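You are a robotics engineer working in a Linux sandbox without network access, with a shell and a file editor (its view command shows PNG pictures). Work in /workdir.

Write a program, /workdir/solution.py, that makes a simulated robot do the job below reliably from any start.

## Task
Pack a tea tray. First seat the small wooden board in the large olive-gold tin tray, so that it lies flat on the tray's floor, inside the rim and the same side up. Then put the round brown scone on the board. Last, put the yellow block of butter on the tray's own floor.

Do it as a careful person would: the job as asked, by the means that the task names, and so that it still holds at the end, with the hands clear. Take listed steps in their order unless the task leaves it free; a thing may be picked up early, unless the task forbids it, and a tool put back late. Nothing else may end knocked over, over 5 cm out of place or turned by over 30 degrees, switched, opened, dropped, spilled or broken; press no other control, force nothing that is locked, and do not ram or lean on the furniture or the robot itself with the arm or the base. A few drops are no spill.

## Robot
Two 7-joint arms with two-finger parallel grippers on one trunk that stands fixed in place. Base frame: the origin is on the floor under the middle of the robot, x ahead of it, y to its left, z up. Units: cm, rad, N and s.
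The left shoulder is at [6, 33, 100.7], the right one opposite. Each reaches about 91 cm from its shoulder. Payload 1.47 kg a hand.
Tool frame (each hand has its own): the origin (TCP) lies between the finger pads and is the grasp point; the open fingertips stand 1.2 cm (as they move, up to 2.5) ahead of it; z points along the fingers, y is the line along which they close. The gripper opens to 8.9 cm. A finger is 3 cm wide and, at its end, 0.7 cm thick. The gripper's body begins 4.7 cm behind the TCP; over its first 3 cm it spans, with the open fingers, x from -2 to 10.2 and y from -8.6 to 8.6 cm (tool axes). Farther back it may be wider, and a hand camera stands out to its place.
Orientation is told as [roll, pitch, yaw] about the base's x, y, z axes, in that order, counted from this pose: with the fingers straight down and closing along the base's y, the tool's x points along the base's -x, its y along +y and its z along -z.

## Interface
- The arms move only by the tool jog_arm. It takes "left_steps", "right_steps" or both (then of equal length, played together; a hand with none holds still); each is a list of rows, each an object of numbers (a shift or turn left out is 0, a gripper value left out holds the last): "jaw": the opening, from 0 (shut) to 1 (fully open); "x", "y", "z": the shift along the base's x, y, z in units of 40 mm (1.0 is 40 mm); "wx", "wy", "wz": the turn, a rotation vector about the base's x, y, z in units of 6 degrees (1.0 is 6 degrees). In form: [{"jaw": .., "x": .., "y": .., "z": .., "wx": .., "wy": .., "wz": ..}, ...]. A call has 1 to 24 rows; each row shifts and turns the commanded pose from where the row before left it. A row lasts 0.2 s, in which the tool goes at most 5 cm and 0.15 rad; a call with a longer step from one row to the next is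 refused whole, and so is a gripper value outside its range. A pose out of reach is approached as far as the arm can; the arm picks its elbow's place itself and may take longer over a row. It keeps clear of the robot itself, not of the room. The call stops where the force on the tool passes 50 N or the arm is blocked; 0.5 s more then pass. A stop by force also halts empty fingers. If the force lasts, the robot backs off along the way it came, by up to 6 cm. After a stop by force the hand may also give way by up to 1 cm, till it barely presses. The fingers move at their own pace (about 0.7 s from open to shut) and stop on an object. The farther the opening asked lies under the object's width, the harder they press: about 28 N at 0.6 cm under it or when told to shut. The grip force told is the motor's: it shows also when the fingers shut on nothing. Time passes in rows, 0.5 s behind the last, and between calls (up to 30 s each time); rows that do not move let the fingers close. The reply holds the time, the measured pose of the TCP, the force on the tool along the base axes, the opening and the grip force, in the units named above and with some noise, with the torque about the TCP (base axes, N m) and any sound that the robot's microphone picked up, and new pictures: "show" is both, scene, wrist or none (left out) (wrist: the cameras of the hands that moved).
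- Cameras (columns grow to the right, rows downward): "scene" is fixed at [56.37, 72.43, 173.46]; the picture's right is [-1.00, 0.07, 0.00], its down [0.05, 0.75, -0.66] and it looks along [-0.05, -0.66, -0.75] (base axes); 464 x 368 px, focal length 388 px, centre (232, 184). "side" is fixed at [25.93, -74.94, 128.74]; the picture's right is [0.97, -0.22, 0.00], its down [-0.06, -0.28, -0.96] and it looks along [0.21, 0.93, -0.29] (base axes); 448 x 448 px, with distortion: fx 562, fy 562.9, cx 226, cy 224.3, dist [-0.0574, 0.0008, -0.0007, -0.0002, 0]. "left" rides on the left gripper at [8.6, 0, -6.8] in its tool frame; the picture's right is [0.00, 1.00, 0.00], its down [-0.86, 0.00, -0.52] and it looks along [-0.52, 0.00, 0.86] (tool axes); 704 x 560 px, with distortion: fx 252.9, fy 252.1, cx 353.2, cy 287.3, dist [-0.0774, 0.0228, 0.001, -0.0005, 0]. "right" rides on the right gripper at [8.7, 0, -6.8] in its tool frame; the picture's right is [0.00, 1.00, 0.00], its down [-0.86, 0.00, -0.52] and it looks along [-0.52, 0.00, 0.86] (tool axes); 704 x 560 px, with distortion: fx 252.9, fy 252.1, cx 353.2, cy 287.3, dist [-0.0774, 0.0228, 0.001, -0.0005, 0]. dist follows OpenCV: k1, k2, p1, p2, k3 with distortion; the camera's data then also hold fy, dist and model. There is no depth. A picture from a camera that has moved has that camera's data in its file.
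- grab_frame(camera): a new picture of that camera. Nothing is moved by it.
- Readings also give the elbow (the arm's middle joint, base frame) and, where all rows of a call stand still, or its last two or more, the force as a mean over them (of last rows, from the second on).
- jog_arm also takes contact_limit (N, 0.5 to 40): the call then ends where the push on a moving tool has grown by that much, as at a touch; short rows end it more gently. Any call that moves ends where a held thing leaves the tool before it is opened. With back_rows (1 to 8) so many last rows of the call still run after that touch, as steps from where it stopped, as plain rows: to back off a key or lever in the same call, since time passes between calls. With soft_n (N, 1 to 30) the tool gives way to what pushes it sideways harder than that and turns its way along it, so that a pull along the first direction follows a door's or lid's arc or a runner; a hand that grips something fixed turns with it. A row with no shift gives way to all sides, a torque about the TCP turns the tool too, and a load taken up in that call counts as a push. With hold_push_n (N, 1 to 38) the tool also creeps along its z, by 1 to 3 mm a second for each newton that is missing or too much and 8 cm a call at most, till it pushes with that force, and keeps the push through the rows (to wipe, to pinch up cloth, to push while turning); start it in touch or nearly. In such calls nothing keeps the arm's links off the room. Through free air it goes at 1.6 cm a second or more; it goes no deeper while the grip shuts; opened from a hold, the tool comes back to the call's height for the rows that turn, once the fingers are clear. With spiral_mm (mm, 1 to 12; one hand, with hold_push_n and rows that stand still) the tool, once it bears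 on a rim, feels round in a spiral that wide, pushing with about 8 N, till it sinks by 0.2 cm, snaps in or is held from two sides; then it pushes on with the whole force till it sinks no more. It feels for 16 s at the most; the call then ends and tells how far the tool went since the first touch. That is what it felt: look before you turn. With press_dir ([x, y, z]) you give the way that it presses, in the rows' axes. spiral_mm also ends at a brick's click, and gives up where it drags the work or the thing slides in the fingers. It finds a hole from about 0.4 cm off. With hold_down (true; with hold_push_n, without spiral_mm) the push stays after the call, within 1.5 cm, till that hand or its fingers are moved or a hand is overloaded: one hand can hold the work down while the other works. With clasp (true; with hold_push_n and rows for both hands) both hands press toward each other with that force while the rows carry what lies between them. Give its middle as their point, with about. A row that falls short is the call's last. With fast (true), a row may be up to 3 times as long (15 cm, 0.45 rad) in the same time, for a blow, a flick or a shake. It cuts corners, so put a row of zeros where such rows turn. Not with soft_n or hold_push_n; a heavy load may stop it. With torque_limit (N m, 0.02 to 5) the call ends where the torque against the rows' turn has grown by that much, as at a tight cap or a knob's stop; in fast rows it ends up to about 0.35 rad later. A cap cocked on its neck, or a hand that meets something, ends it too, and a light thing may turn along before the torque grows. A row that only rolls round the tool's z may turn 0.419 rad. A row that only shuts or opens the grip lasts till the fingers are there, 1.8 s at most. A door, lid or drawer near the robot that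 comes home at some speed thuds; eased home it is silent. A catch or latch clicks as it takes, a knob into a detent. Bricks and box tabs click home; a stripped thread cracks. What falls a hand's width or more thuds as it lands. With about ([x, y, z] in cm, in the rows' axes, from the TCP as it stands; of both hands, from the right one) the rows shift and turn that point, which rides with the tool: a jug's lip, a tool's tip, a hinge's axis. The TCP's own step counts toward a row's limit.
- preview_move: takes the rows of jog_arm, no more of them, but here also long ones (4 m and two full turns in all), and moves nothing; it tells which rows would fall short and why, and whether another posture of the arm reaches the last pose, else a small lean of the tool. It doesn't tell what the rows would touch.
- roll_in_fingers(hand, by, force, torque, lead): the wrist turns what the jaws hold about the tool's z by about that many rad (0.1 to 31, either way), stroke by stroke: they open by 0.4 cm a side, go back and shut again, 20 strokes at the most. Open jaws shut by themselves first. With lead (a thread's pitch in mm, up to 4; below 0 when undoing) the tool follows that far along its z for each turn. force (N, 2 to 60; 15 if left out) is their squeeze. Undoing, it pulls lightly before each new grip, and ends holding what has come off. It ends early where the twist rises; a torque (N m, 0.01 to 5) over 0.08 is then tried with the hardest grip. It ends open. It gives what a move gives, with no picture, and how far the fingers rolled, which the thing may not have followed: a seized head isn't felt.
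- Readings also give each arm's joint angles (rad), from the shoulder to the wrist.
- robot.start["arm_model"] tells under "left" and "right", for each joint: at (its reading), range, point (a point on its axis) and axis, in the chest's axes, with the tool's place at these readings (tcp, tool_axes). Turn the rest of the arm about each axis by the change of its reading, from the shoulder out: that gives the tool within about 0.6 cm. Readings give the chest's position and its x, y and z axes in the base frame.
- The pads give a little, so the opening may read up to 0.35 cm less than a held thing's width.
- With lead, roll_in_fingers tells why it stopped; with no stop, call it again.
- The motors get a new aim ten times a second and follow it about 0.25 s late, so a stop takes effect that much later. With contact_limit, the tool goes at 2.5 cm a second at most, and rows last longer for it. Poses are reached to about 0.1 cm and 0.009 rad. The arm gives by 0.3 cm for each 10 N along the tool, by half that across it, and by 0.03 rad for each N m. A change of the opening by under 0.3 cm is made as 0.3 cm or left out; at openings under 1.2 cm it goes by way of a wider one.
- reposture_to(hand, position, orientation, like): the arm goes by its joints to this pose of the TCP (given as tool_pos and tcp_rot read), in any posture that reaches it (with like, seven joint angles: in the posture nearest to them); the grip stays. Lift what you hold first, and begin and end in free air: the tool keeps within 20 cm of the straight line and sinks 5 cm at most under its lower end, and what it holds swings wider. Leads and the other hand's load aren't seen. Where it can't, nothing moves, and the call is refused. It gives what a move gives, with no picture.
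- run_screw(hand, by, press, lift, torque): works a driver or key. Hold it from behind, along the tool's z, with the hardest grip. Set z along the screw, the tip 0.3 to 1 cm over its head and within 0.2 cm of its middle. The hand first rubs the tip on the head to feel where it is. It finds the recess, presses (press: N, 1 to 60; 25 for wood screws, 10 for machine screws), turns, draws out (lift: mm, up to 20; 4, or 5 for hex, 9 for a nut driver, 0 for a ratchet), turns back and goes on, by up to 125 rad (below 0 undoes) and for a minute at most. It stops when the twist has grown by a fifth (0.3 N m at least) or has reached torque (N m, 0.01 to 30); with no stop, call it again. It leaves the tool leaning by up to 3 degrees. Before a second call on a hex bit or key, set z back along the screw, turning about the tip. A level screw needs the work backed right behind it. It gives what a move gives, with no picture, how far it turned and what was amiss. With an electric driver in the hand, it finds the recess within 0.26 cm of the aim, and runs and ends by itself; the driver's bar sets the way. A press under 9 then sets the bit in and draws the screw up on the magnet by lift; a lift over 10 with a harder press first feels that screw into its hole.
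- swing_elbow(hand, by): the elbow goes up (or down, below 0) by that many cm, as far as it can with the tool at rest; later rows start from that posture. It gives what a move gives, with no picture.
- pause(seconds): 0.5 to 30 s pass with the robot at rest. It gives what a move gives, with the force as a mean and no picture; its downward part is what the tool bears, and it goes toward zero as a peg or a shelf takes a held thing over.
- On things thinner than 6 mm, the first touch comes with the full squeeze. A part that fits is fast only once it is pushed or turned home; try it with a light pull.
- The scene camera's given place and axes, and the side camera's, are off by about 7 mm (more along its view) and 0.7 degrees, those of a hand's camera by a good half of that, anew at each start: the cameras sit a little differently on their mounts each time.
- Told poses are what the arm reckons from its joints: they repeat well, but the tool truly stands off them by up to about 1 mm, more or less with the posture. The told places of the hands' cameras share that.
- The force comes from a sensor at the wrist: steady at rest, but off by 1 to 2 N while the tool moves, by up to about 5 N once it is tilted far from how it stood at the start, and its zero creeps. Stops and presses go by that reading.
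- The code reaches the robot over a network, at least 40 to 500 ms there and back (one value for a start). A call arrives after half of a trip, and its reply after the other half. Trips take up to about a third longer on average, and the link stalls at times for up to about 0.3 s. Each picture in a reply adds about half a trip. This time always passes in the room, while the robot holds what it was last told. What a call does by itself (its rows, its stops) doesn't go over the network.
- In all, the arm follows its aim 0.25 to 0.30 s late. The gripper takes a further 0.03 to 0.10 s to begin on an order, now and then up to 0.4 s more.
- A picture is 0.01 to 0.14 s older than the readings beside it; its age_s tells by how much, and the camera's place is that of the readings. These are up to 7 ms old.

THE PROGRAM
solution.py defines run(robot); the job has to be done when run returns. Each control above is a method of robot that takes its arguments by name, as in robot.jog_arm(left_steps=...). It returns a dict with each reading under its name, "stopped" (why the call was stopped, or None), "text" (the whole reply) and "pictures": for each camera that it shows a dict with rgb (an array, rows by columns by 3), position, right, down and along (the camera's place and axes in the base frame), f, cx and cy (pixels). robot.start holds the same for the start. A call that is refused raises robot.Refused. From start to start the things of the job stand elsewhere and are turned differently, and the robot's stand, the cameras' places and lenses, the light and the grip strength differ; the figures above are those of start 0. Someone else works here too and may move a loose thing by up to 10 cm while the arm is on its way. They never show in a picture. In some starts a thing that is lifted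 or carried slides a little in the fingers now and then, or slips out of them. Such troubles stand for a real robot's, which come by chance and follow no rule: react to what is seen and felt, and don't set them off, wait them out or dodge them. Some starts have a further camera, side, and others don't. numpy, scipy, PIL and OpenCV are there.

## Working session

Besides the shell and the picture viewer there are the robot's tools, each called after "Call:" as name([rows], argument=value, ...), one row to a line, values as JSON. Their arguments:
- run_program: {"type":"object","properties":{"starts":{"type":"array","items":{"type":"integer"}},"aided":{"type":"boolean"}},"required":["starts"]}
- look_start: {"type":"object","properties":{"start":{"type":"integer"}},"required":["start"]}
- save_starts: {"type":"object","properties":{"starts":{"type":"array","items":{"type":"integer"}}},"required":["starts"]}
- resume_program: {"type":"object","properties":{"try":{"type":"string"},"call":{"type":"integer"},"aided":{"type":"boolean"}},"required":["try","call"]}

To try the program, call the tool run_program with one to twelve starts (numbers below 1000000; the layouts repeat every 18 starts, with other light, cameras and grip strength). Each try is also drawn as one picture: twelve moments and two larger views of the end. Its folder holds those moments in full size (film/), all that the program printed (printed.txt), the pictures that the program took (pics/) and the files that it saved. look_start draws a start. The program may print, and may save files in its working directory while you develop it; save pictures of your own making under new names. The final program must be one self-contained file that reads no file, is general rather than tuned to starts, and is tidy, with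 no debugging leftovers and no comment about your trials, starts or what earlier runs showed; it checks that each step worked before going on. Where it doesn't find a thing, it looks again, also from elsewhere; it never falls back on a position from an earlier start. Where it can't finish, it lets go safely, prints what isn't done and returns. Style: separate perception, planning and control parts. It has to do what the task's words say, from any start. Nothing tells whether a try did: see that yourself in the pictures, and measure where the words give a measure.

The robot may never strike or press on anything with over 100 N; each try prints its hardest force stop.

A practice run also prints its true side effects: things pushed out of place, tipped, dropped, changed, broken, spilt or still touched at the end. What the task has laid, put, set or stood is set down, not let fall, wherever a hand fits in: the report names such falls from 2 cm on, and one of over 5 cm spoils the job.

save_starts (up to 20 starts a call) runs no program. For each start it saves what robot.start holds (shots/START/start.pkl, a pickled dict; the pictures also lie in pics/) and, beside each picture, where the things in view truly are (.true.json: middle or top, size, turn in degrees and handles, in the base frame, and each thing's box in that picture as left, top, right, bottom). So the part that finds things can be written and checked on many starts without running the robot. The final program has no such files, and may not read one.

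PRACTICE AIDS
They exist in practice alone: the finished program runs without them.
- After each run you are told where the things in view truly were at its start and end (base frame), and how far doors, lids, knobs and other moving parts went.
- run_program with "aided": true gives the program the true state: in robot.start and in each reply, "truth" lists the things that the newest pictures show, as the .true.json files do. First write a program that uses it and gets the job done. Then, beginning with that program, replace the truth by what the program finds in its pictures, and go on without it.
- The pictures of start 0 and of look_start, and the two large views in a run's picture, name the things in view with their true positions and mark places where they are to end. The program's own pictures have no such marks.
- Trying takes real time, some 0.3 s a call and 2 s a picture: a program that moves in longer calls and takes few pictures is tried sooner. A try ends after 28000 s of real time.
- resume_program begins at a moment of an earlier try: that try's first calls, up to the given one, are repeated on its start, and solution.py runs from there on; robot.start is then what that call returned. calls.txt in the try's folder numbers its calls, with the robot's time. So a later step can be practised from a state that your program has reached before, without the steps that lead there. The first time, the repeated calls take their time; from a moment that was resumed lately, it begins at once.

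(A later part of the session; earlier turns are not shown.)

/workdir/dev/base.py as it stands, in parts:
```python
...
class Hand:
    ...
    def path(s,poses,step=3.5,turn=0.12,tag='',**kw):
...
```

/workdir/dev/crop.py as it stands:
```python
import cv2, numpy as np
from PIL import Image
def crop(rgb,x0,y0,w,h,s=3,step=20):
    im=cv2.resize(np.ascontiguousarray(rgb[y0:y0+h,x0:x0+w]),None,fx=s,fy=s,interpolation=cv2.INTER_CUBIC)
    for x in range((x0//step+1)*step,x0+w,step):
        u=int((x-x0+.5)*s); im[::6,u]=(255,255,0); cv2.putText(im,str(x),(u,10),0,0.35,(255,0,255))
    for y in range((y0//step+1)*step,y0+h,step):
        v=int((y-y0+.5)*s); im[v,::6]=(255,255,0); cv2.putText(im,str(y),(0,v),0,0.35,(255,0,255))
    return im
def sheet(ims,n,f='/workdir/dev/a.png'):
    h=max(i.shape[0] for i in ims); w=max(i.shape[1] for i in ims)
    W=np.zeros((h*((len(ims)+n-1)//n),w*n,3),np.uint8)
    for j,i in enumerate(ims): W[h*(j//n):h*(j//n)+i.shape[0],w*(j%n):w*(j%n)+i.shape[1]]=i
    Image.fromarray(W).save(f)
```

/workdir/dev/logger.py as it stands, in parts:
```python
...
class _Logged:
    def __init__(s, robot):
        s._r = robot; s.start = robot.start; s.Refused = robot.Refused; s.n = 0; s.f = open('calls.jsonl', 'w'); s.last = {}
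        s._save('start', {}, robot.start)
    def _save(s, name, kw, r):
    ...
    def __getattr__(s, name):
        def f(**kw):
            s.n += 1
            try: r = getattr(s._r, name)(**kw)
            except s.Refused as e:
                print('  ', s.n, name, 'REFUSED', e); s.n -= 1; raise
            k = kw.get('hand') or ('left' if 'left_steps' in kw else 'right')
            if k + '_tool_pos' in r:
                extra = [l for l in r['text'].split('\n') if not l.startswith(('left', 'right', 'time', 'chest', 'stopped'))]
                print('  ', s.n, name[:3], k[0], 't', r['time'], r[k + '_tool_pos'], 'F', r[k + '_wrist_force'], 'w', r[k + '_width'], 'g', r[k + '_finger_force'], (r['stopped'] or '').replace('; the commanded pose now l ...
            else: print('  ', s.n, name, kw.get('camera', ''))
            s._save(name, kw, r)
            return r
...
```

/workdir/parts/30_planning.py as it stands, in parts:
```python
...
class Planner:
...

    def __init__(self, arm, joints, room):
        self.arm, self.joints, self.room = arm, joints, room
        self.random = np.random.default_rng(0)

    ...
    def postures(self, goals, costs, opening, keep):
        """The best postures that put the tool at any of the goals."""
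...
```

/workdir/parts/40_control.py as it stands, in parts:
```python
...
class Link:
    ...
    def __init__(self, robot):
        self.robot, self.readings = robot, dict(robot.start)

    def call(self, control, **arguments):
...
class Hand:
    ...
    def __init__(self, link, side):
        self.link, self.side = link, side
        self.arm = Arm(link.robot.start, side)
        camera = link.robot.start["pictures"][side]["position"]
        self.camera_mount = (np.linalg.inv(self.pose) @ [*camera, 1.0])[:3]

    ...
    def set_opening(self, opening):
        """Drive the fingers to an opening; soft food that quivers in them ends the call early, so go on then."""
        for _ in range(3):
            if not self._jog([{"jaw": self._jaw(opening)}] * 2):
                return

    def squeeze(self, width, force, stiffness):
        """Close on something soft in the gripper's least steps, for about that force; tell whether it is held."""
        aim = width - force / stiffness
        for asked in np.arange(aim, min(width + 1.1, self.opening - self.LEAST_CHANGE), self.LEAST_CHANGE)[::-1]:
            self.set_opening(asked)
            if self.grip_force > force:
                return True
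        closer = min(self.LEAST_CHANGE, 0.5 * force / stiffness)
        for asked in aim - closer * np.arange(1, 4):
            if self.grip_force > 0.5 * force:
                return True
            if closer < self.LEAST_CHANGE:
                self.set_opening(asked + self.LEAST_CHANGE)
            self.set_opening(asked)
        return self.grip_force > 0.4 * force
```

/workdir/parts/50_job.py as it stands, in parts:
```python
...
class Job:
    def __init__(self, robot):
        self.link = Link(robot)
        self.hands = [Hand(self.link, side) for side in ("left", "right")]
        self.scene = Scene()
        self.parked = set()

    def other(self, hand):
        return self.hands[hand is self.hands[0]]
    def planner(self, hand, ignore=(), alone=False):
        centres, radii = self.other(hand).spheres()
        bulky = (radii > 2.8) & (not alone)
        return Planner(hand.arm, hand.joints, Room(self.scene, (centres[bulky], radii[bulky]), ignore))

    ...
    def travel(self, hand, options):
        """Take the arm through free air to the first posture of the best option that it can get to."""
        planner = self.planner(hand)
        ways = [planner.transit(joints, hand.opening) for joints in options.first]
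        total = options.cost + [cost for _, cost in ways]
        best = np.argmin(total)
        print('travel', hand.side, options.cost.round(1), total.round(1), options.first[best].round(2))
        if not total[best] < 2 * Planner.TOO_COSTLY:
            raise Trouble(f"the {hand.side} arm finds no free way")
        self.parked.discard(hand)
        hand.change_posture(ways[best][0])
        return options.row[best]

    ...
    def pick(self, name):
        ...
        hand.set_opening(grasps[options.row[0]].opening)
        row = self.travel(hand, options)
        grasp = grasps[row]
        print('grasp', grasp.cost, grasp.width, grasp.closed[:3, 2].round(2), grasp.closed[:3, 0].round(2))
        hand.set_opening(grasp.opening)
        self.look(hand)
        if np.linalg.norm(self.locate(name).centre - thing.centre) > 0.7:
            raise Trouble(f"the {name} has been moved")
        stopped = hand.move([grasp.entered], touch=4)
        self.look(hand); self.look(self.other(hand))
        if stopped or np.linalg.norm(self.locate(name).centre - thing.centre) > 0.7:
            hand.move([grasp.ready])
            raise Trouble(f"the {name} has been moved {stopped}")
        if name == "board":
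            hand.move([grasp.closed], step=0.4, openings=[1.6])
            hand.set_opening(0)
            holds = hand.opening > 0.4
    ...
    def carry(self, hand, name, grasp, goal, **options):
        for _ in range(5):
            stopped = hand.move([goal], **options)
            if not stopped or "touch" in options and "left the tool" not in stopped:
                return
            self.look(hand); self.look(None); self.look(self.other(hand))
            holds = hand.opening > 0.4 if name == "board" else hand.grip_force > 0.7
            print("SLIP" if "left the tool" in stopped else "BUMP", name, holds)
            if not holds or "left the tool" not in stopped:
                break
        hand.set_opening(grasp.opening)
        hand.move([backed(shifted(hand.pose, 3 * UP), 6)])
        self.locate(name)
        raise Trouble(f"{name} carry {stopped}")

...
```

```bash
cd /workdir && ls runs && for i in 10 12; do echo == $i; grep -v "rep [lr]\|grab_frame\|TRUE\|jog" runs/011_start$i/log.txt | cut -c1-150; done; python3 - <<'EOF'
import sys,glob; sys.path.insert(0,'/workdir/dev')
from crop import *
from PIL import Image
import numpy as np
fs=[f for f in sorted(glob.glob('/workdir/runs/011_start10/pics/*.png')) if '000_' not in f and 'scene' not in f]
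print([f[-13:-4] for f in fs])
ims=[np.array(Image.open(f).convert('RGB')) for f in fs[:12]]
sheet([cv2.resize(i,None,fx=.5,fy=.5,interpolation=cv2.INTER_AREA) for i in ims],4)
EOF
```

```text
002_start1
004_start1
005_start1
006_start5
007_start1
007_start2
008_start0
008_start3
008_start4
008_start5
008_start6
008_start7
008_start8
008_start9
009_start0
010_start3
011_start10
011_start12
== 10
travel right [0.3 0.4 0.6 0.8] [1.7 1.7 1.8 2. ] [ 0.38 -0.66  0.07  2.14 -0.22  1.12  0.48]
travel right [0.5 0.5 0.6 0.6] [1.2 1.2 1.5 1.7] [ 0.69 -0.86 -1.01  2.06  0.3   1.35 -0.78]
travel left [0.4 0.7 0.8 0.9] [1.3 2.  1.7 1.8] [-0.02 -0.66  0.39  2.09  0.04  1.11  0.35]
travel left [0.1 0.2 0.2 0.2] [0.3 0.3 0.4 0.5] [-0.08 -0.43  0.15  2.11  0.04  1.07  0.06]
plans board [('left', array([3.4, 3.5, 3.5, 4.4])), ('right', array([11.8, 11.8, 14. , 14.9]))]
travel left [3.4 3.5 3.5 4.4] [4.2 4.4 4.4 5.2] [-0.72  0.54  0.09  1.76  0.98  1.9  -0.85]
grasp 1.6755160819145565 0.8 [-0.   -0.99 -0.14] [1. 0. 0.]
carry 1.3 [array([ 51.2,  32.9, 100.1]), array([ 50.2,  14. , 100.1]), array([ 49.2,  -4.9, 100.1]), array([49.2, -6.3, 96.2])]
travel left [0.2 0.2 0.2 0.3] [0.6 0.6 0.6 0.8] [ 0.16 -0.13  0.35  1.69  0.16  1.2  -0.3 ]
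travel left [0.6 0.6 0.6 0.6] [1.2 1.2 1.7 1.3] [ 0.   -0.37 -0.7   2.01  0.8   1.67 -1.15]
travel right [0.2 0.2 0.2 0.2] [0.4 0.4 0.4 0.5] [ 0.65 -0.47 -0.77  1.96 -0.04  1.43 -0.85]
plans scone [('left', array([3. , 3.3, 3.4, 3.5])), ('right', array([2. , 2.2, 2.8, 3.2]))]
travel right [2.  2.2 2.8 3.2] [2.7 3.  3.5 4.7] [ 0.89 -0.62 -0.71  2.41 -0.7   1.03 -2.21]
grasp 0.18277045187202515 6.8 [ 0.32 -0.13 -0.94] [-0.87  0.36 -0.34]
carry 1.5 [array([ 48.3, -34.3,  97.7]), array([ 47.2, -20.8,  97.7]), array([ 55.7, -10.3,  97.7]), array([ 55.7, -10.3,  95.1])]
SLIP scone True
travel right [0.2 0.3 0.3 0.3] [1.1 1.1 1.1 0.9] [ 0.94  0.08 -0.6   1.39  0.28  1.49 -1.24]
travel right [0.4 0.4 0.5 0.5] [1. 1. 1. 1.] [ 0.9  -0.83 -1.18  1.9   0.3   1.54 -1.95]
travel left [1.4 1.4 1.5 1.6] [2.1 2.1 2.2 2.8] [ 0.7   0.11 -0.57  1.97  0.48  0.38 -1.15]
plans butter [('left', array([10.8, 10.8, 11.1, 11.9]))]
travel left [10.8 10.8 11.1 11.9] [11.5 11.6 11.9 12.8] [ 0.52  0.57 -0.56  1.53  1.32  0.69 -1.54]
grasp 2.1323219385069603 5.0 [ 0.61 -0.47 -0.64] [ 0.43 -0.48  0.76]
TROUBLE the butter has been moved stopped in row 3 (left hand): the force on the tool changed by as much as was asked; the commanded pose now lies on 
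travel left [1.3 1.4 1.5 1.5] [2.  2.3 3.6 3.3] [ 0.6   0.11 -0.47  1.98  0.45  0.37 -1.13]
plans butter [('left', array([10.8, 10.8, 11.1, 11.9]))]
travel left [10.8 10.8 11.1 11.9] [11.5 11.6 12.3 12.9] [ 0.53  0.58 -0.58  1.53  1.33  0.7  -1.55]
grasp 2.1323219385069603 5.0 [ 0.61 -0.47 -0.64] [ 0.43 -0.48  0.76]
carry 3.4 [array([81.2, 18.9, 97.5]), array([69.6, 11.7, 97.5]), array([58. ,  4.5, 97.5]), array([58. ,  4.5, 94.9])]
travel left [0.3 0.3 0.3 0.3] [0.8 0.8 0.9 1.1] [ 0.78  0.13 -0.46  1.35  0.37  1.48 -1.25]
travel left [0.5 0.5 0.5 0.5] [1.1 1.1 1.1 1. ] [-0.08 -0.34 -0.64  2.    0.82  1.69 -1.17]
cpu 42.015069292
== 12
travel right [0.3 0.6 0.7 0.8] [1.4 1.8 1.9 1.9] [ 0.81  0.14  0.24  1.41 -0.21  1.02  0.32]
travel right [1.2 1.3 1.3 1.3] [2.3 2.3 2.  2.7] [ 0.76 -0.77 -0.49  2.33  0.68  1.05 -0.34]
travel left [0.9 1.  1.  1. ] [2.4 1.8 2.7 2.2] [-0.95 -0.98  0.    2.07  0.06  1.67 -0.14]
travel left [0.2 0.2 0.2 0.2] [0.5 0.5 0.5 0.5] [-1.32 -0.92 -0.01  2.35  0.05  1.42 -0.56]
plans board [('left', array([ 9.6, 10.1, 10.7, 11. ]))]
travel left [ 9.6 10.1 10.7 11. ] [10.5 11.4 11.7 11.8] [-1.85  0.61 -0.14  1.6   0.55  2.31 -1.21]
grasp 1.6755160819145565 0.8 [ 0.7  -0.7  -0.14] [ 0.71  0.71 -0.  ]
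carry 7.5 [array([  9.3,  63.1, 100.1]), array([ 22. ,  50. , 100.1]), array([ 34.8,  36.9, 100.1]), array([35.7, 36. , 96.2])]
travel left [0.2 0.2 0.2 0.3] [1.3 1.3 1.3 1.5] [-1.48 -0.88  0.49  1.95  0.56  1.87 -0.93]
travel left [0.2 0.2 0.2 0.2] [0.5 0.5 0.6 0.6] [-1.23 -0.9   0.97  1.92  0.93  1.55 -1.1 ]
plans scone [('left', array([2.2, 2.4, 2.4, 2.5])), ('right', array([2.4, 2.7, 2.7, 2.8]))]
travel left [2.2 2.4 2.4 2.5] [2.8 3.5 3.2 3.1] [-1.32 -0.82  1.46  1.84  0.57  1.22 -2.32]
grasp 0.18277045187202515 6.8 [ 0.24  0.24 -0.94] [-0.66 -0.66 -0.34]
carry 1.9 [array([54.9, 12.7, 97.7]), array([44.9, 21.9, 97.7]), array([43.8, 35.5, 97.7]), array([43.8, 35.5, 95.1])]
travel left [0.3 0.3 0.3 0.3] [0.9 1.1 1.2 1. ] [-0.94 -0.7   0.05  2.07  0.4   1.73 -1.62]
travel left [0.6 0.7 0.8 1.3] [1.1 1.4 2.1 2.6] [-0.94 -0.41 -0.66  2.15  0.29  1.12 -1.74]
plans butter [('left', array([4.3, 5.4, 6.4, 6.6]))]
travel left [4.3 5.4 6.4 6.6] [5.  5.8 6.9 8.1] [-0.11 -0.65 -1.19  2.28 -0.28  0.79 -0.73]
grasp 0.41123351671205655 5.0 [ 0.45  0.21 -0.87] [0.78 0.37 0.5 ]
carry 1.6 [array([20.4, 79.6, 97.2]), array([28.8, 63.6, 97.2]), array([37.3, 47.6, 97.2]), array([37.3, 47.6, 94.6])]
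travel left [0.2 0.2 0.3 0.3] [2.8 2.9 3.2 2.6] [ 0.15 -0.87 -0.37  2.1  -0.14  1.61 -0.15]
   99 reposture_to REFUSED it found no way there; nothing moved
TROUBLE reposture_to was refused: it found no way there; nothing moved
travel left [0.9 1.  1.5 1.6] [2.1 2.2 3.1 2.7] [-0.72 -0.85 -0.44  2.54 -0.48  0.88  0.72]
plans butter [('left', array([2.4, 2.4, 2.4, 2.5])), ('right', array([10.3, 10.8, 11.1, 11.2]))]
travel left [2.4 2.4 2.4 2.5] [3.2 3.4 3.4 3.4] [ 0.03 -0.47 -0.26  2.33 -0.32  1.3   2.26]
grasp 1.0356992272748091 5.0 [-0.06  0.18 -0.98] [-0.71  0.69  0.17]
carry 1.0 [array([37.5, 47.2, 97.4]), array([35.4, 46.5, 97.4]), array([33.3, 45.8, 97.4]), array([33.3, 45.8, 94.8])]
SLIP butter True
travel left [0.2 0.2 0.2 0.2] [0.5 0.6 0.9 0.6] [ 0.26 -0.63 -0.04  1.99 -0.33  1.73  1.75]
travel left [0.9 0.9 1.1 1.1] [2.5 2.1 2.6 2. ] [-0.46 -0.93 -0.76  1.96  0.13  1.79 -0.1 ]
cpu 42.190591697
['004_right', '/011_left', '/015_left', '/022_left', '/024_left', '025_right', '/033_left', '035_right', '/044_left', '051_right', '058_right', '060_right', '/061_left', '071_right', '/073_left', '078_right', '/080_left', '088_right', '/094_left', '/101_left', '/103_left', '104_right', '/109_left', '/115_left', '/118_left', '119_right', '/128_left', '130_right', '/138_left', '/141_left', '142_right']
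```

View /workdir/dev/a.png

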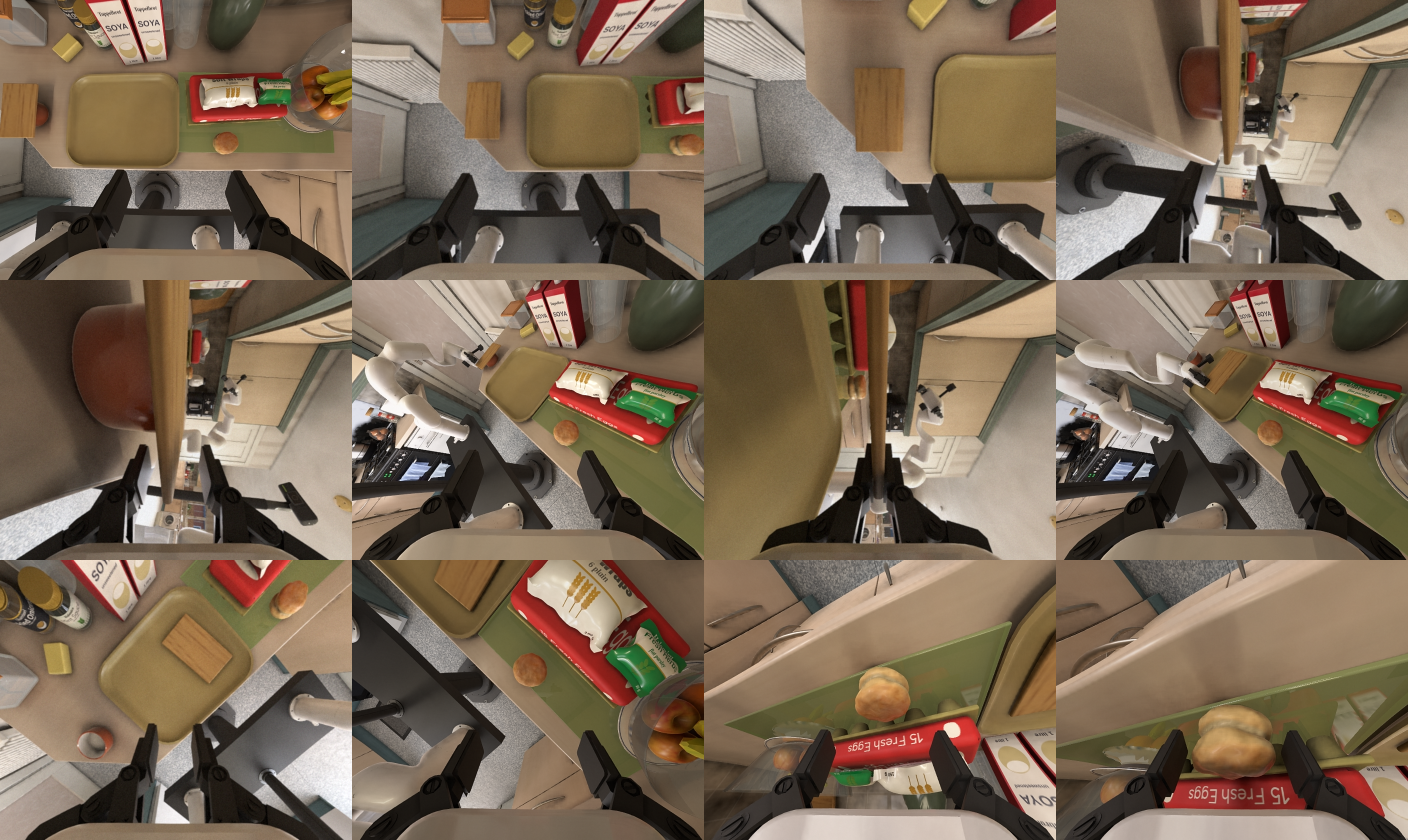

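```bash
cd /workdir && grep -B8 -A2 "TROUBLE\|SLIP" runs/011_start10/log.txt | grep -v grab_frame | cut -c1-170; grep -A22 "^grasp 2.13" runs/011_start10/log.txt | tail -22 | grep -v grab_frame | cut -c1-150; echo; grep -B9 -A2 "TROUBLE\|SLIP" runs/011_start12/log.txt | grep -v grab_frame| cut -c1-170
```

```text
   54 jog r t 99.6 [48.26, -34.25, 94.56] F [0.3, 0.3, 1.0] w 6.4 g 1.2 
   55 jog r t 100.9 [48.27, -34.26, 94.58] F [-0.4, 0.3, 3.0] w 6.16 g 4.1 
carry 1.5 [array([ 48.3, -34.3,  97.7]), array([ 47.2, -20.8,  97.7]), array([ 55.7, -10.3,  97.7]), array([ 55.7, -10.3,  95.1])]
   56 jog r t 102.6 [48.28, -34.26, 96.88] F [-0.2, -0.2, -0.9] w 6.04 g 1.3 stopped in row 4 (right hand): the held thing left the tool; the commanded pose is now the me
      TRUE scone (48.4, -34.3, 95.7, 68.0, 8)
SLIP scone True
   60 jog r t 105.0 [48.3, -34.34, 97.75] F [-0.1, 0.0, -1.1] w 6.04 g 1.0 
      TRUE scone (48.5, -34.4, 96.6, 68.0, 8)
--
   80 rep l t 142.2 [78.78, 20.84, 99.98] F [-0.4, 0.1, 0.1] w 7.16 g 0.1 
grasp 2.1323219385069603 5.0 [ 0.61 -0.47 -0.64] [ 0.43 -0.48  0.76]
   81 jog l t 143.4 [78.76, 20.81, 100.01] F [-0.4, 0.0, 0.4] w 7.16 g 0.1 
   83 jog l t 147.1 [80.64, 19.25, 95.39] F [-0.5, 0.0, -0.5] w 7.16 g 0.1 stopped in row 3 (left hand): touch
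   86 jog l t 149.1 [78.74, 20.89, 100.18] F [-0.2, 0.0, -0.1] w 7.16 g 0.1 
TROUBLE the butter has been moved stopped in row 3 (left hand): the force on the tool changed by as much as was asked; the commanded pose now lies on the row's line, as f
travel left [1.3 1.4 1.5 1.5] [2.  2.3 3.6 3.3] [ 0.6   0.11 -0.47  1.98  0.45  0.37 -1.13]
   87 rep l t 152.6 [67.99, 24.78, 97.81] F [-0.2, -0.3, -0.3] w 7.16 g 0.1 
   93 jog l t 163.6 [78.71, 20.78, 99.97] F [-0.2, -0.2, 0.1] w 7.16 g 0.1 
   95 jog l t 167.4 [81.16, 18.95, 94.41] F [-0.2, 0.2, 0.3] w 7.16 g 0.1 
   98 jog l t 169.6 [81.15, 18.95, 94.46] F [-0.4, 0.2, 0.1] w 5.76 g 0.1 
   99 jog l t 170.8 [81.15, 18.95, 94.45] F [-0.3, 0.1, 0.1] w 5.48 g 0.0 
   100 jog l t 172.0 [81.15, 18.94, 94.46] F [-0.5, 0.1, 0.2] w 5.12 g 0.6 
   101 jog l t 173.4 [81.14, 18.96, 94.48] F [-0.1, 0.4, 0.3] w 4.92 g 5.1 
carry 3.4 [array([81.2, 18.9, 97.5]), array([69.6, 11.7, 97.5]), array([58. ,  4.5, 97.5]), array([58. ,  4.5, 94.9])]
   102 jog l t 176.0 [81.24, 18.97, 97.44] F [-0.3, 0.1, -0.8] w 4.92 g 5.5 
      TRUE block of butter (81.8, 18.7, 95.3, 137.0, 0)
   103 jog l t 178.3 [69.58, 11.69, 97.52] F [-0.4, 0.0, -0.8] w 4.92 g 5.3 
      TRUE block of butter (69.8, 11.2, 95.4, 113.0, 3)
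   104 jog l t 180.5 [57.93, 4.54, 97.45] F [-0.9, 0.1, -0.7] w 4.92 g 5.5 
      TRUE block of butter (57.9, 3.9, 95.3, 90.0, 5)
   108 jog l t 182.9 [58.01, 4.57, 96.24] F [-0.5, -0.1, -0.8] w 4.92 g 5.2 
      TRUE block of butter (57.9, 4.0, 94.1, 89.0, 5)
   109 jog l t 186.0 [57.98, 4.57, 94.87] F [-0.5, 0.1, -0.7] w 4.84 g 3.2 stopped in row 11 (left hand): touch

      TRUE block of butter (37.6, 47.3, 94.0, -45.0, 1)
   94 jog l t 150.3 [37.22, 47.58, 94.83] F [0.2, 0.3, -0.4] w 4.79 g 3.4 stopped in row 12 (left hand): touch
      TRUE block of butter (37.5, 47.3, 92.8, -45.0, 0)
   95 jog l t 151.6 [37.23, 47.59, 94.83] F [0.2, 0.1, 0.2] w 6.41 g 0.1 
   96 jog l t 153.5 [35.77, 49.03, 102.4] F [0.3, 0.1, 0.0] w 6.41 g 0.1 
travel left [0.2 0.2 0.3 0.3] [2.8 2.9 3.2 2.6] [ 0.15 -0.87 -0.37  2.1  -0.14  1.61 -0.15]
   97 rep l t 157.5 [36.98, 30.54, 118.25] F [0.1, 0.3, 0.3] w 6.41 g 0.0 
   98 rep l t 159.1 [24.13, 7.1, 122.2] F [0.2, 0.2, 0.0] w 6.41 g 0.0 
   99 reposture_to REFUSED it found no way there; nothing moved
TROUBLE reposture_to was refused: it found no way there; nothing moved
travel left [0.9 1.  1.5 1.6] [2.1 2.2 3.1 2.7] [-0.72 -0.85 -0.44  2.54 -0.48  0.88  0.72]
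   99 rep l t 162.7 [32.74, 36.03, 113.62] F [0.1, 0.1, 0.1] w 6.41 g 0.2 
--
   112 jog l t 189.9 [37.62, 47.16, 94.72] F [-0.1, 0.1, 0.3] w 5.4 g 0.0 
   113 jog l t 191.0 [37.62, 47.16, 94.73] F [0.0, 0.0, 0.2] w 5.12 g 0.0 
   114 jog l t 192.9 [37.61, 47.15, 94.75] F [-0.1, 0.2, 0.3] w 4.93 g 2.8 
carry 1.0 [array([37.5, 47.2, 97.4]), array([35.4, 46.5, 97.4]), array([33.3, 45.8, 97.4]), array([33.3, 45.8, 94.8])]
   115 jog l t 194.8 [37.55, 47.15, 97.21] F [0.1, 0.2, -0.7] w 4.87 g 1.8 stopped in row 3 (left hand): the held thing left the tool; the commanded pose is now the measu
      TRUE block of butter (37.6, 47.4, 94.8, -45.0, 4)
SLIP butter True
   119 jog l t 196.4 [37.56, 47.16, 97.35] F [0.1, 0.3, -1.0] w 4.87 g 1.8 
   120 jog l t 197.5 [35.37, 46.48, 97.4] F [0.1, 0.1, -0.7] w 4.87 g 1.9 
```

```bash
cd /workdir && python3 - <<'EOF'
p='parts/40_control.py'; s=open(p).read()
s=s.replace('''            self.set_opening(asked)
            if self.grip_force > force:
                return True
        closer''','''            self.set_opening(asked)
            if self.grip_force > force and self.settled_grip_force() > force:
                return True
        closer''')
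s=s.replace('''            if self.grip_force > 0.5 * force:
                return True
            if closer''','''            if self.settled_grip_force() > 0.5 * force:
                return True
            if closer''')
s=s.replace('''    def squeeze(self''','''    def settled_grip_force(self):
        self.link.call("pause", seconds=0.5)
        return self.grip_force

    def squeeze(self''')
open(p,'w').write(s)
p='parts/30_planning.py'; s=open(p).read()
s=s.replace('''    def __init__(self, arm, joints, room):
        self.arm, self.joints, self.room = arm, joints, room
        self.random = np.random.default_rng(0)''','''    def __init__(self, arm, joints, room, random):
        self.arm, self.joints, self.room, self.random = arm, joints, room, random''')
open(p,'w').write(s)
p='parts/50_job.py'; s=open(p).read()
s=s.replace("radii[bulky]), ignore))","radii[bulky]), ignore), self.random)")
s=s.replace("        self.parked = set()\n","        self.parked = set()\n        self.random = np.random.default_rng(0)\n")
s=s.replace('''        planner = self.planner(hand)
        self.travel(hand, planner.postures(poses, costs, hand.opening, 4))
''','''        for left in (2, 1, 0):
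            try:
                return self.travel(hand, self.planner(hand).postures(poses, costs, hand.opening, 4))
            except Trouble as trouble:
                print("RETRY", trouble)
                if not left:
                    raise
''')
s=s.replace("touch=4)","touch=5)")
s=s.replace('''            if not holds or "left the tool" not in stopped:
                break
''','''            if not holds or "left the tool" not in stopped:
                break
            if name == "scone" and hand.grip_force < 2:
                hand.set_opening(hand.opening - hand.LEAST_CHANGE)
''')
open(p,'w').write(s)
p='dev/logger.py'; s=open(p).read()
s=s.replace("k = kw.get('hand') or ('left' if 'left_steps' in kw else 'right')","k = s.k = kw.get('hand') or ('left' if 'left_steps' in kw else 'right' if 'right_steps' in kw else s.k)").replace("s.last = {}\n","s.last = {}; s.k = 'left'\n")
open(p,'w').write(s)
EOF
cat parts/00* parts/3* parts/4* parts/5* dev/aided.py dev/logger.py > solution.py && python3 -c "import solution"
```

```text
(no output)
```

Call:
run_program(starts=[11,13,14,15,16,17,18,19,20,21,22,23], aided=true)

```text
start 11: the program ran to its end; ended at 194 s after 105 calls; force stops 0; side effects: none; picture: runs/012_start11/film.png
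truly, at the start (base frame, cm): narrow pine board middle [63.0, 29.0, 95.9], turned -90.0 degrees; tin tray top [59.8, 3.5, 91.4], turned -4.0 degrees; scone middle [52.9, -37.2, 94.0], turned -6.0 degrees; block of butter middle [72.8, 29.3, 92.3], turned -95.0 degrees; tin tray middle [59.8, 3.5, 91.9], turned -4.0 degrees; bag of wraps middle [66.2, -32.9, 101.1]; ramekin middle [63.0, 29.0, 93.3], turned -90.0 degrees
truly, at the end (base frame, cm): narrow pine board middle [58.9, -4.9, 91.8], turned -88.0 degrees; tin tray top [59.8, 3.5, 91.4], turned -4.0 degrees; scone middle [58.9, -4.9, 94.6], turned 15.0 degrees; block of butter middle [64.3, 9.2, 92.7], turned -124.0 degrees; bag of wraps middle [66.2, -32.9, 101.1]; red egg box middle [66.5, -37.0, 95.4], turned -86.0 degrees; bag of herbs middle [67.0, -45.6, 100.6]; ramekin middle [63.0, 29.0, 93.3], turned -90.0 degrees; green glass board middle [64.0, -46.5, 91.3], turned -90.0 degrees; red apple middle [66.9, -59.1, 95.8], turned 54.0 degrees; tin tray middle [59.8, 3.5, 91.9], turned -4.0 degrees
truly, parts that move: pan unit drawer slides from 0 (shut) to 370 (open) mm: 0 at the start, 0 to 0 on the way, 0 at the end; corner unit drawer slides from 0 (shut) to 370 (open) mm: 0 at the start, 0 to 0 on the way, 0 at the end

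start 13: the program ran to its end; ended at 249 s after 123 calls; force stops 0; side effects: none; picture: runs/012_start13/film.png
truly, at the start (base frame, cm): narrow pine board middle [58.0, 29.0, 95.9], turned -90.0 degrees; tin tray top [56.0, -2.0, 91.4], turned 0.0 degrees; scone middle [48.3, -33.2, 94.0], turned -104.0 degrees; block of butter middle [69.8, 34.8, 92.3], turned -124.0 degrees; tin tray middle [56.0, -2.0, 91.9], turned 0.0 degrees; bag of wraps middle [61.3, -32.9, 101.1]; red egg box middle [61.5, -37.0, 95.4], turned -86.0 degrees
truly, at the end (base frame, cm): narrow pine board middle [55.7, -10.6, 91.8], turned -82.0 degrees; tin tray top [56.0, -2.0, 91.4], turned 0.0 degrees; scone middle [55.9, -10.6, 94.6], turned -74.0 degrees; block of butter middle [60.0, 4.0, 92.7], turned -150.0 degrees; bag of herbs middle [62.0, -45.6, 100.6]; bag of wraps middle [61.3, -32.9, 101.1]; red egg box middle [61.5, -37.0, 95.4], turned -86.0 degrees; green glass board middle [59.0, -46.5, 91.3], turned -90.0 degrees; ramekin middle [58.0, 29.0, 93.3], turned -90.0 degrees; red apple middle [61.9, -59.0, 95.8], turned 54.0 degrees; bunch of bananas middle [64.7, -66.0, 102.6], turned -74.0 degrees; red apple middle [59.4, -65.6, 95.7], turned 125.0 degrees; clear fruit bowl middle [64.0, -63.5, 97.9], turned -90.0 degrees; orange middle [68.3, -61.2, 95.9]; dinner plate middle [64.0, -63.5, 92.8], turned -90.0 degrees
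truly, parts that move: pan unit drawer slides from 0 (shut) to 370 (open) mm: 0 at the start, 0 to 0 on the way, 0 at the end; corner unit drawer slides from 0 (shut) to 370 (open) mm: 0 at the start, 0 to 0 on the way, 0 at the end

start 14: the program ran to its end; ended at 193 s after 111 calls; force stops 0; side effects: none; picture: runs/012_start14/film.png
truly, at the start (base frame, cm): narrow pine board middle [63.0, 34.0, 95.9], turned -90.0 degrees; tin tray top [61.0, 3.0, 91.4], turned 0.0 degrees; scone middle [53.4, -29.4, 94.0], turned 55.0 degrees; block of butter middle [87.7, 27.9, 92.3], turned -175.0 degrees; tin tray middle [61.0, 3.0, 91.9], turned 0.0 degrees; bag of wraps middle [66.2, -27.9, 101.1]
truly, at the end (base frame, cm): narrow pine board middle [60.1, -6.7, 91.8], turned -89.0 degrees; tin tray top [61.0, 3.0, 91.4], turned 0.0 degrees; scone middle [60.2, -6.9, 94.6], turned 75.0 degrees; block of butter middle [64.9, 7.0, 92.7], turned 180.0 degrees; bag of herbs middle [67.0, -40.6, 100.6]; bag of wraps middle [66.2, -27.9, 101.1]; green glass board middle [64.0, -41.5, 91.3], turned -90.0 degrees; red egg box middle [66.5, -32.0, 95.4], turned -86.0 degrees; red apple middle [66.9, -54.1, 95.8], turned 54.0 degrees; red apple middle [64.4, -60.6, 95.7], turned 125.0 degrees; bunch of bananas middle [69.7, -61.0, 102.6], turned -74.0 degrees; ramekin middle [63.0, 34.0, 93.3], turned -90.0 degrees; clear fruit bowl middle [69.0, -58.5, 97.9], turned -90.0 degrees; dinner plate middle [69.0, -58.5, 92.8], turned -90.0 degrees; orange middle [73.3, -56.2, 95.9]; red apple middle [70.9, -63.1, 95.7], turned -88.0 degrees
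truly, parts that move: pan unit drawer slides from 0 (shut) to 370 (open) mm: 0 at the start, 0 to 0 on the way, 0 at the end; corner unit drawer slides from 0 (shut) to 370 (open) mm: 0 at the start, 0 to 0 on the way, 0 at the end

start 15: the program ran to its end; ended at 229 s after 108 calls; force stops 0; side effects: none; picture: runs/012_start15/film.png
truly, at the start (base frame, cm): narrow pine board middle [68.0, 34.0, 95.9], turned -90.0 degrees; tin tray top [66.0, 3.0, 91.4], turned 0.0 degrees; scone middle [57.7, -37.6, 94.0], turned 92.0 degrees; block of butter middle [81.6, 46.1, 92.3], turned -50.0 degrees
truly, at the end (base frame, cm): narrow pine board middle [65.7, -5.2, 91.8], turned -85.0 degrees; tin tray top [66.0, 3.0, 91.4], turned 0.0 degrees; scone middle [65.9, -5.2, 94.6], turned 108.0 degrees; block of butter middle [72.0, 9.0, 92.7], turned -60.0 degrees; bag of wraps middle [71.3, -27.9, 101.1]; bag of herbs middle [72.0, -40.6, 100.6]; red egg box middle [71.5, -32.0, 95.4], turned -86.0 degrees; ramekin middle [68.0, 34.0, 93.3], turned -90.0 degrees; green glass board middle [69.0, -41.5, 91.3], turned -90.0 degrees; red apple middle [71.9, -54.0, 95.8], turned 55.0 degrees; red apple middle [69.4, -60.6, 95.7], turned 125.0 degrees; clear fruit bowl middle [74.0, -58.5, 97.9], turned -90.0 degrees; bunch of bananas middle [74.7, -61.0, 102.6], turned -74.0 degrees
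truly, parts that move: pan unit drawer slides from 0 (shut) to 370 (open) mm: 0 at the start, 0 to 0 on the way, 0 at the end; corner unit drawer slides from 0 (shut) to 370 (open) mm: 0 at the start, 0 to 0 on the way, 0 at the end

start 16: the program ran to its end; ended at 209 s after 117 calls; force stops 0; side effects: none; picture: runs/012_start16/film.png
truly, at the start (base frame, cm): narrow pine board middle [58.0, 19.0, 95.9], turned -90.0 degrees; tin tray top [56.0, -12.0, 91.4], turned 0.0 degrees; scone middle [48.0, -38.7, 94.0], turned -175.0 degrees; block of butter middle [74.2, 23.3, 92.3], turned -75.0 degrees; tin tray middle [56.0, -12.0, 91.9], turned 0.0 degrees; ramekin middle [58.0, 19.0, 93.3], turned -90.0 degrees; bag of wraps middle [61.2, -42.9, 101.1]
truly, at the end (base frame, cm): narrow pine board middle [55.6, -20.4, 91.8], turned -85.0 degrees; tin tray top [56.0, -12.0, 91.4], turned 0.0 degrees; scone middle [55.7, -20.2, 94.6], turned -166.0 degrees; block of butter middle [58.0, -3.9, 92.7], turned -90.0 degrees; bag of wraps middle [61.2, -42.9, 101.1]; bag of herbs middle [62.0, -55.6, 100.6]; ramekin middle [58.0, 19.0, 93.3], turned -90.0 degrees; red egg box middle [61.5, -47.0, 95.4], turned -86.0 degrees; green glass board middle [59.0, -56.5, 91.3], turned -90.0 degrees; red apple middle [61.9, -69.1, 95.8], turned 54.0 degrees; ramekin middle [85.0, 21.0, 134.1], turned -90.0 degrees; bunch of bananas middle [64.7, -76.1, 102.6], turned -74.0 degrees; red apple middle [59.4, -75.6, 95.7], turned 125.0 degrees; clear fruit bowl middle [64.0, -73.5, 97.9], turned -90.0 degrees; biscuit tub lid middle [88.0, 24.0, 99.9], turned -90.0 degrees; orange middle [68.2, -71.2, 95.9]
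truly, parts that move: pan unit drawer slides from 0 (shut) to 370 (open) mm: 0 at the start, 0 to 0 on the way, 0 at the end; corner unit drawer slides from 0 (shut) to 370 (open) mm: 0 at the start, 0 to 0 on the way, 0 at the end

start 17: the program ran to its end; ended at 189 s after 116 calls; force stops 0; side effects: none; picture: runs/012_start17/film.png
truly, at the start (base frame, cm): narrow pine board middle [58.0, 39.0, 95.9], turned -90.0 degrees; tin tray top [52.4, 13.3, 91.4], turned -3.0 degrees; scone middle [47.9, -31.0, 94.0], turned 8.0 degrees; block of butter middle [68.8, 46.4, 92.3], turned 133.0 degrees; tin tray middle [52.4, 13.3, 91.9], turned -3.0 degrees; bag of wraps middle [61.2, -22.9, 101.1]; ramekin middle [58.0, 39.0, 93.3], turned -90.0 degrees; red egg box middle [61.5, -27.0, 95.4], turned -86.0 degrees; soya carton middle [79.0, 5.5, 101.4], turned -82.0 degrees; soya carton middle [80.0, -2.5, 101.4], turned -85.0 degrees
truly, at the end (base frame, cm): narrow pine board middle [51.6, 4.9, 91.8], turned -86.0 degrees; tin tray top [52.4, 13.3, 91.4], turned -3.0 degrees; scone middle [51.8, 4.6, 94.6], turned 42.0 degrees; block of butter middle [56.8, 19.2, 92.7], turned 117.0 degrees; bag of herbs middle [62.0, -35.6, 100.6]; bag of wraps middle [61.2, -22.9, 101.1]; red egg box middle [61.5, -27.0, 95.4], turned -86.0 degrees; green glass board middle [59.0, -36.5, 91.3], turned -90.0 degrees; red apple middle [61.9, -49.1, 95.8], turned 55.0 degrees; bunch of bananas middle [64.7, -56.0, 102.6], turned -74.0 degrees; clear fruit bowl middle [64.0, -53.5, 97.9], turned -90.0 degrees; red apple middle [59.4, -55.6, 95.7], turned 125.0 degrees; orange middle [68.3, -51.2, 95.9]; dinner plate middle [64.0, -53.5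, 92.8], turned -90.0 degrees; red apple middle [65.9, -58.1, 95.7], turned -88.0 degrees; ramekin middle [58.0, 39.0, 93.3], turned -90.0 degrees
truly, parts that move: corner unit drawer slides from 0 (shut) to 370 (open) mm: 0 at the start, 0 to 0 on the way, 0 at the end; pan unit drawer slides from 0 (shut) to 370 (open) mm: 0 at the start, 0 to 0 on the way, 0 at the end

start 18: the program ran to its end; ended at 173 s after 109 calls; force stops 0; side effects: none; picture: runs/012_start18/film.png
truly, at the start (base frame, cm): narrow pine board middle [58.0, 39.0, 95.9], turned -90.0 degrees; tin tray top [53.4, 12.3, 91.4], turned -177.0 degrees; scone middle [47.8, -17.9, 94.0], turned 96.0 degrees; block of butter middle [76.9, 28.6, 92.3], turned 103.0 degrees; tin tray middle [53.4, 12.3, 91.9], turned -177.0 degrees; bag of wraps middle [61.3, -22.9, 101.1]; red egg box middle [61.5, -27.0, 95.4], turned -86.0 degrees; bag of herbs middle [62.0, -35.6, 100.6]; soya carton middle [79.0, 5.5, 101.4], turned -82.0 degrees; soya carton middle [80.0, -2.5, 101.4], turned -85.0 degrees
truly, at the end (base frame, cm): narrow pine board middle [53.5, 4.1, 91.8], turned -82.0 degrees; tin tray top [53.4, 12.3, 91.4], turned -177.0 degrees; scone middle [53.6, 4.1, 94.6], turned 135.0 degrees; block of butter middle [59.1, 18.5, 92.7], turned 93.0 degrees; bag of herbs middle [62.0, -35.6, 100.6]; bag of wraps middle [61.3, -22.9, 101.1]; red egg box middle [61.5, -27.0, 95.4], turned -86.0 degrees; green glass board middle [59.0, -36.5, 91.3], turned -90.0 degrees; red apple middle [61.9, -49.1, 95.8], turned 54.0 degrees; bunch of bananas middle [64.7, -56.0, 102.6], turned -74.0 degrees; clear fruit bowl middle [64.0, -53.5, 97.9], turned -90.0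 degrees; red apple middle [59.4, -55.6, 95.7], turned 125.0 degrees; orange middle [68.3, -51.2, 95.9]; dinner plate middle [64.0, -53.5, 92.8], turned -90.0 degrees; ramekin middle [58.0, 39.0, 93.3], turned -90.0 degrees; bag of greens middle [87.0, -26.0, 102.9], turned -90.0 degrees
truly, parts that move: pan unit drawer slides from 0 (shut) to 370 (open) mm: 0 at the start, 0 to 0 on the way, 0 at the end; corner unit drawer slides from 0 (shut) to 370 (open) mm: 0 at the start, 0 to 0 on the way, 0 at the end

start 19: the program ran to its end; ended at 192 s after 107 calls; force stops 0; side effects: none; picture: runs/012_start19/film.png
truly, at the start (base frame, cm): narrow pine board middle [58.0, 29.0, 95.9], turned -90.0 degrees; tin tray top [56.0, -2.0, 91.4], turned 0.0 degrees; scone middle [48.0, -26.5, 94.0], turned 170.0 degrees; block of butter middle [72.9, 24.8, 92.3], turned 17.0 degrees; ramekin middle [58.0, 29.0, 93.3], turned -90.0 degrees; tin tray middle [56.0, -2.0, 91.9], turned 0.0 degrees; bag of wraps middle [61.2, -32.9, 101.1]
truly, at the end (base frame, cm): narrow pine board middle [55.7, -11.0, 91.8], turned -85.0 degrees; tin tray top [56.0, -2.0, 91.4], turned 0.0 degrees; scone middle [55.9, -11.1, 94.6], turned -180.0 degrees; block of butter middle [60.1, 1.9, 92.7], turned 0.0 degrees; bag of herbs middle [62.0, -45.6, 100.6]; bag of wraps middle [61.2, -32.9, 101.1]; red egg box middle [61.5, -37.0, 95.4], turned -86.0 degrees; green glass board middle [59.0, -46.5, 91.3], turned -90.0 degrees; ramekin middle [58.0, 29.0, 93.3], turned -90.0 degrees; red apple middle [61.9, -59.1, 95.8], turned 55.0 degrees; bunch of bananas middle [64.7, -66.1, 102.6], turned -74.0 degrees; red apple middle [59.4, -65.6,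 95.8], turned 125.0 degrees; clear fruit bowl middle [64.0, -63.5, 97.9], turned -90.0 degrees; orange middle [68.2, -61.2, 95.9]; dinner plate middle [64.0, -63.5, 92.8], turned -90.0 degrees; red apple middle [65.9, -68.1, 95.7], turned -88.0 degrees
truly, parts that move: pan unit drawer slides from 0 (shut) to 370 (open) mm: 0 at the start, 0 to 0 on the way, 0 at the end; corner unit drawer slides from 0 (shut) to 370 (open) mm: 0 at the start, 0 to 0 on the way, 0 at the end

start 20: the program ran to its end; ended at 200 s after 107 calls; force stops 0; side effects: none; picture: runs/012_start20/film.png
truly, at the start (base frame, cm): narrow pine board middle [58.0, 24.0, 95.9], turned -90.0 degrees; tin tray top [56.0, -7.0, 91.4], turned 0.0 degrees; scone middle [47.9, -35.5, 94.0], turned -90.0 degrees; block of butter middle [69.3, 20.5, 92.3], turned -43.0 degrees; ramekin middle [58.0, 24.0, 93.3], turned -90.0 degrees; tin tray middle [56.0, -7.0, 91.9], turned 0.0 degrees; bag of wraps middle [61.2, -37.9, 101.1]
truly, at the end (base frame, cm): narrow pine board middle [55.8, -15.5, 91.8], turned -84.0 degrees; tin tray top [56.0, -7.0, 91.4], turned 0.0 degrees; scone middle [55.9, -15.6, 94.6], turned -76.0 degrees; block of butter middle [56.0, -1.1, 92.7], turned -60.0 degrees; bag of wraps middle [61.2, -37.9, 101.1]; bag of herbs middle [62.0, -50.6, 100.6]; ramekin middle [58.0, 24.0, 93.3], turned -90.0 degrees; red egg box middle [61.5, -42.0, 95.4], turned -86.0 degrees; green glass board middle [59.0, -51.5, 91.3], turned -90.0 degrees; red apple middle [61.9, -64.1, 95.8], turned 54.0 degrees; bunch of bananas middle [64.7, -71.0, 102.6], turned -74.0 degrees; red apple middle [59.4, -70.6, 95.7], turned 125.0 degrees; clear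 fruit bowl middle [64.0, -68.5, 97.9], turned -90.0 degrees; orange middle [68.3, -66.2, 95.9]; dinner plate middle [64.0, -68.5, 92.8], turned -90.0 degrees; red apple middle [65.9, -73.1, 95.7], turned -88.0 degrees
truly, parts that move: pan unit drawer slides from 0 (shut) to 370 (open) mm: 0 at the start, 0 to 0 on the way, 0 at the end; corner unit drawer slides from 0 (shut) to 370 (open) mm: 0 at the start, 0 to 0 on the way, 0 at the end

start 21: the program ran to its end; ended at 191 s after 107 calls; force stops 0; side effects: none; picture: runs/012_start21/film.png
truly, at the start (base frame, cm): narrow pine board middle [58.0, 24.0, 95.9], turned -90.0 degrees; tin tray top [56.0, -4.5, 91.4], turned 3.0 degrees; scone middle [47.8, -30.1, 94.0], turned -96.0 degrees; block of butter middle [73.0, 23.5, 92.3], turned -153.0 degrees; ramekin middle [58.0, 24.0, 93.3], turned -90.0 degrees; tin tray middle [56.0, -4.5, 91.9], turned 3.0 degrees; bag of wraps middle [61.2, -37.9, 101.1]
truly, at the end (base frame, cm): narrow pine board middle [56.3, -12.9, 91.8], turned -81.0 degrees; tin tray top [56.0, -4.5, 91.4], turned 3.0 degrees; scone middle [56.4, -12.9, 94.6], turned -74.0 degrees; block of butter middle [59.7, -0.3, 92.7], turned -177.0 degrees; bag of wraps middle [61.2, -37.9, 101.1]; bag of herbs middle [62.0, -50.6, 100.6]; red egg box middle [61.5, -42.0, 95.4], turned -86.0 degrees; green glass board middle [59.0, -51.5, 91.3], turned -90.0 degrees; ramekin middle [58.0, 24.0, 93.3], turned -90.0 degrees; red apple middle [61.9, -64.1, 95.8], turned 54.0 degrees; bunch of bananas middle [64.7, -71.0, 102.6], turned -74.0 degrees; red apple middle [59.4, -70.6, 95.7], turned 125.0 degrees; clear fruit bowl middle [64.0, -68.5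, 97.9], turned -90.0 degrees; orange middle [68.3, -66.2, 95.9]; dinner plate middle [64.0, -68.5, 92.8], turned -90.0 degrees; ramekin middle [85.0, 26.0, 134.1], turned -90.0 degrees
truly, parts that move: pan unit drawer slides from 0 (shut) to 370 (open) mm: 0 at the start, 0 to 0 on the way, 0 at the end; corner unit drawer slides from 0 (shut) to 370 (open) mm: 0 at the start, 0 to 0 on the way, 0 at the end

start 22: the program ran to its end; ended at 171 s after 108 calls; force stops 0; side effects: none; picture: runs/012_start22/film.png
truly, at the start (base frame, cm): narrow pine board middle [63.0, 34.0, 95.9], turned -90.0 degrees; tin tray top [61.0, 3.0, 91.4], turned 0.0 degrees; scone middle [52.9, -35.1, 94.0], turned 94.0 degrees; block of butter middle [81.7, 36.3, 92.3], turned 111.0 degrees
truly, at the end (base frame, cm): narrow pine board middle [60.5, -6.0, 91.8], turned -87.0 degrees; tin tray top [61.0, 3.0, 91.4], turned 0.0 degrees; scone middle [60.5, -6.0, 94.6], turned 106.0 degrees; block of butter middle [67.0, 11.0, 92.7], turned 90.0 degrees; bag of herbs middle [67.0, -40.6, 100.6]; bag of wraps middle [66.3, -27.9, 101.1]; ramekin middle [63.0, 34.0, 93.3], turned -90.0 degrees; green glass board middle [64.0, -41.5, 91.3], turned -90.0 degrees; red egg box middle [66.5, -32.0, 95.4], turned -86.0 degrees; red apple middle [66.9, -54.1, 95.8], turned 54.0 degrees; red apple middle [64.4, -60.6, 95.7], turned 125.0 degrees; bunch of bananas middle [69.7, -61.0, 102.6], turned -74.0 degrees; clear fruit bowl middle [69.0, -58.5, 97.9], turned -90.0 degrees; dinner plate middle [69.0, -58.5, 92.8], turned -90.0 degrees; orange middle [73.3, -56.2, 95.9]; red apple middle [70.9, -63.1, 95.7], turned -88.0 degrees
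truly, parts that move: corner unit drawer slides from 0 (shut) to 370 (open) mm: 0 at the start, 0 to 0 on the way, 0 at the end; pan unit drawer slides from 0 (shut) to 370 (open) mm: 0 at the start, 0 to 0 on the way, 0 at the end

start 23: the program ran to its end; ended at 207 s after 107 calls; force stops 0; side effects: none; picture: runs/012_start23/film.png
truly, at the start (base frame, cm): narrow pine board middle [63.0, 24.0, 95.9], turned -90.0 degrees; tin tray top [61.0, -7.0, 91.4], turned 0.0 degrees; scone middle [53.0, -32.9, 94.0], turned 99.0 degrees; block of butter middle [87.2, 15.5, 92.3], turned 2.0 degrees; tin tray middle [61.0, -7.0, 91.9], turned 0.0 degrees
truly, at the end (base frame, cm): narrow pine board middle [60.7, -15.5, 91.8], turned -84.0 degrees; tin tray top [61.0, -7.0, 91.4], turned 0.0 degrees; scone middle [60.7, -15.6, 94.6], turned 120.0 degrees; block of butter middle [63.0, -0.9, 92.7], turned -30.0 degrees; bag of wraps middle [66.2, -37.9, 101.1]; bag of herbs middle [67.0, -50.6, 100.6]; ramekin middle [63.0, 24.0, 93.3], turned -90.0 degrees; red egg box middle [66.5, -42.0, 95.4], turned -86.0 degrees; green glass board middle [64.0, -51.5, 91.3], turned -90.0 degrees; red apple middle [66.8, -64.0, 95.8], turned 55.0 degrees; red apple middle [64.4, -70.6, 95.8], turned 125.0 degrees; bunch of bananas middle [69.7, -71.0, 102.6], turned -74.0 degrees; clear fruit bowl middle [69.0, -68.5, 97.9], turned -90.0 degrees; orange middle [73.3, -66.3, 95.9]; dinner plate middle [69.0, -68.5, 92.8], turned -90.0 degrees
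truly, parts that move: pan unit drawer slides from 0 (shut) to 370 (open) mm: 0 at the start, 0 to 0 on the way, 0 at the end; corner unit drawer slides from 0 (shut) to 370 (open) mm: 0 at the start, 0 to 0 on the way, 0 at the end
```

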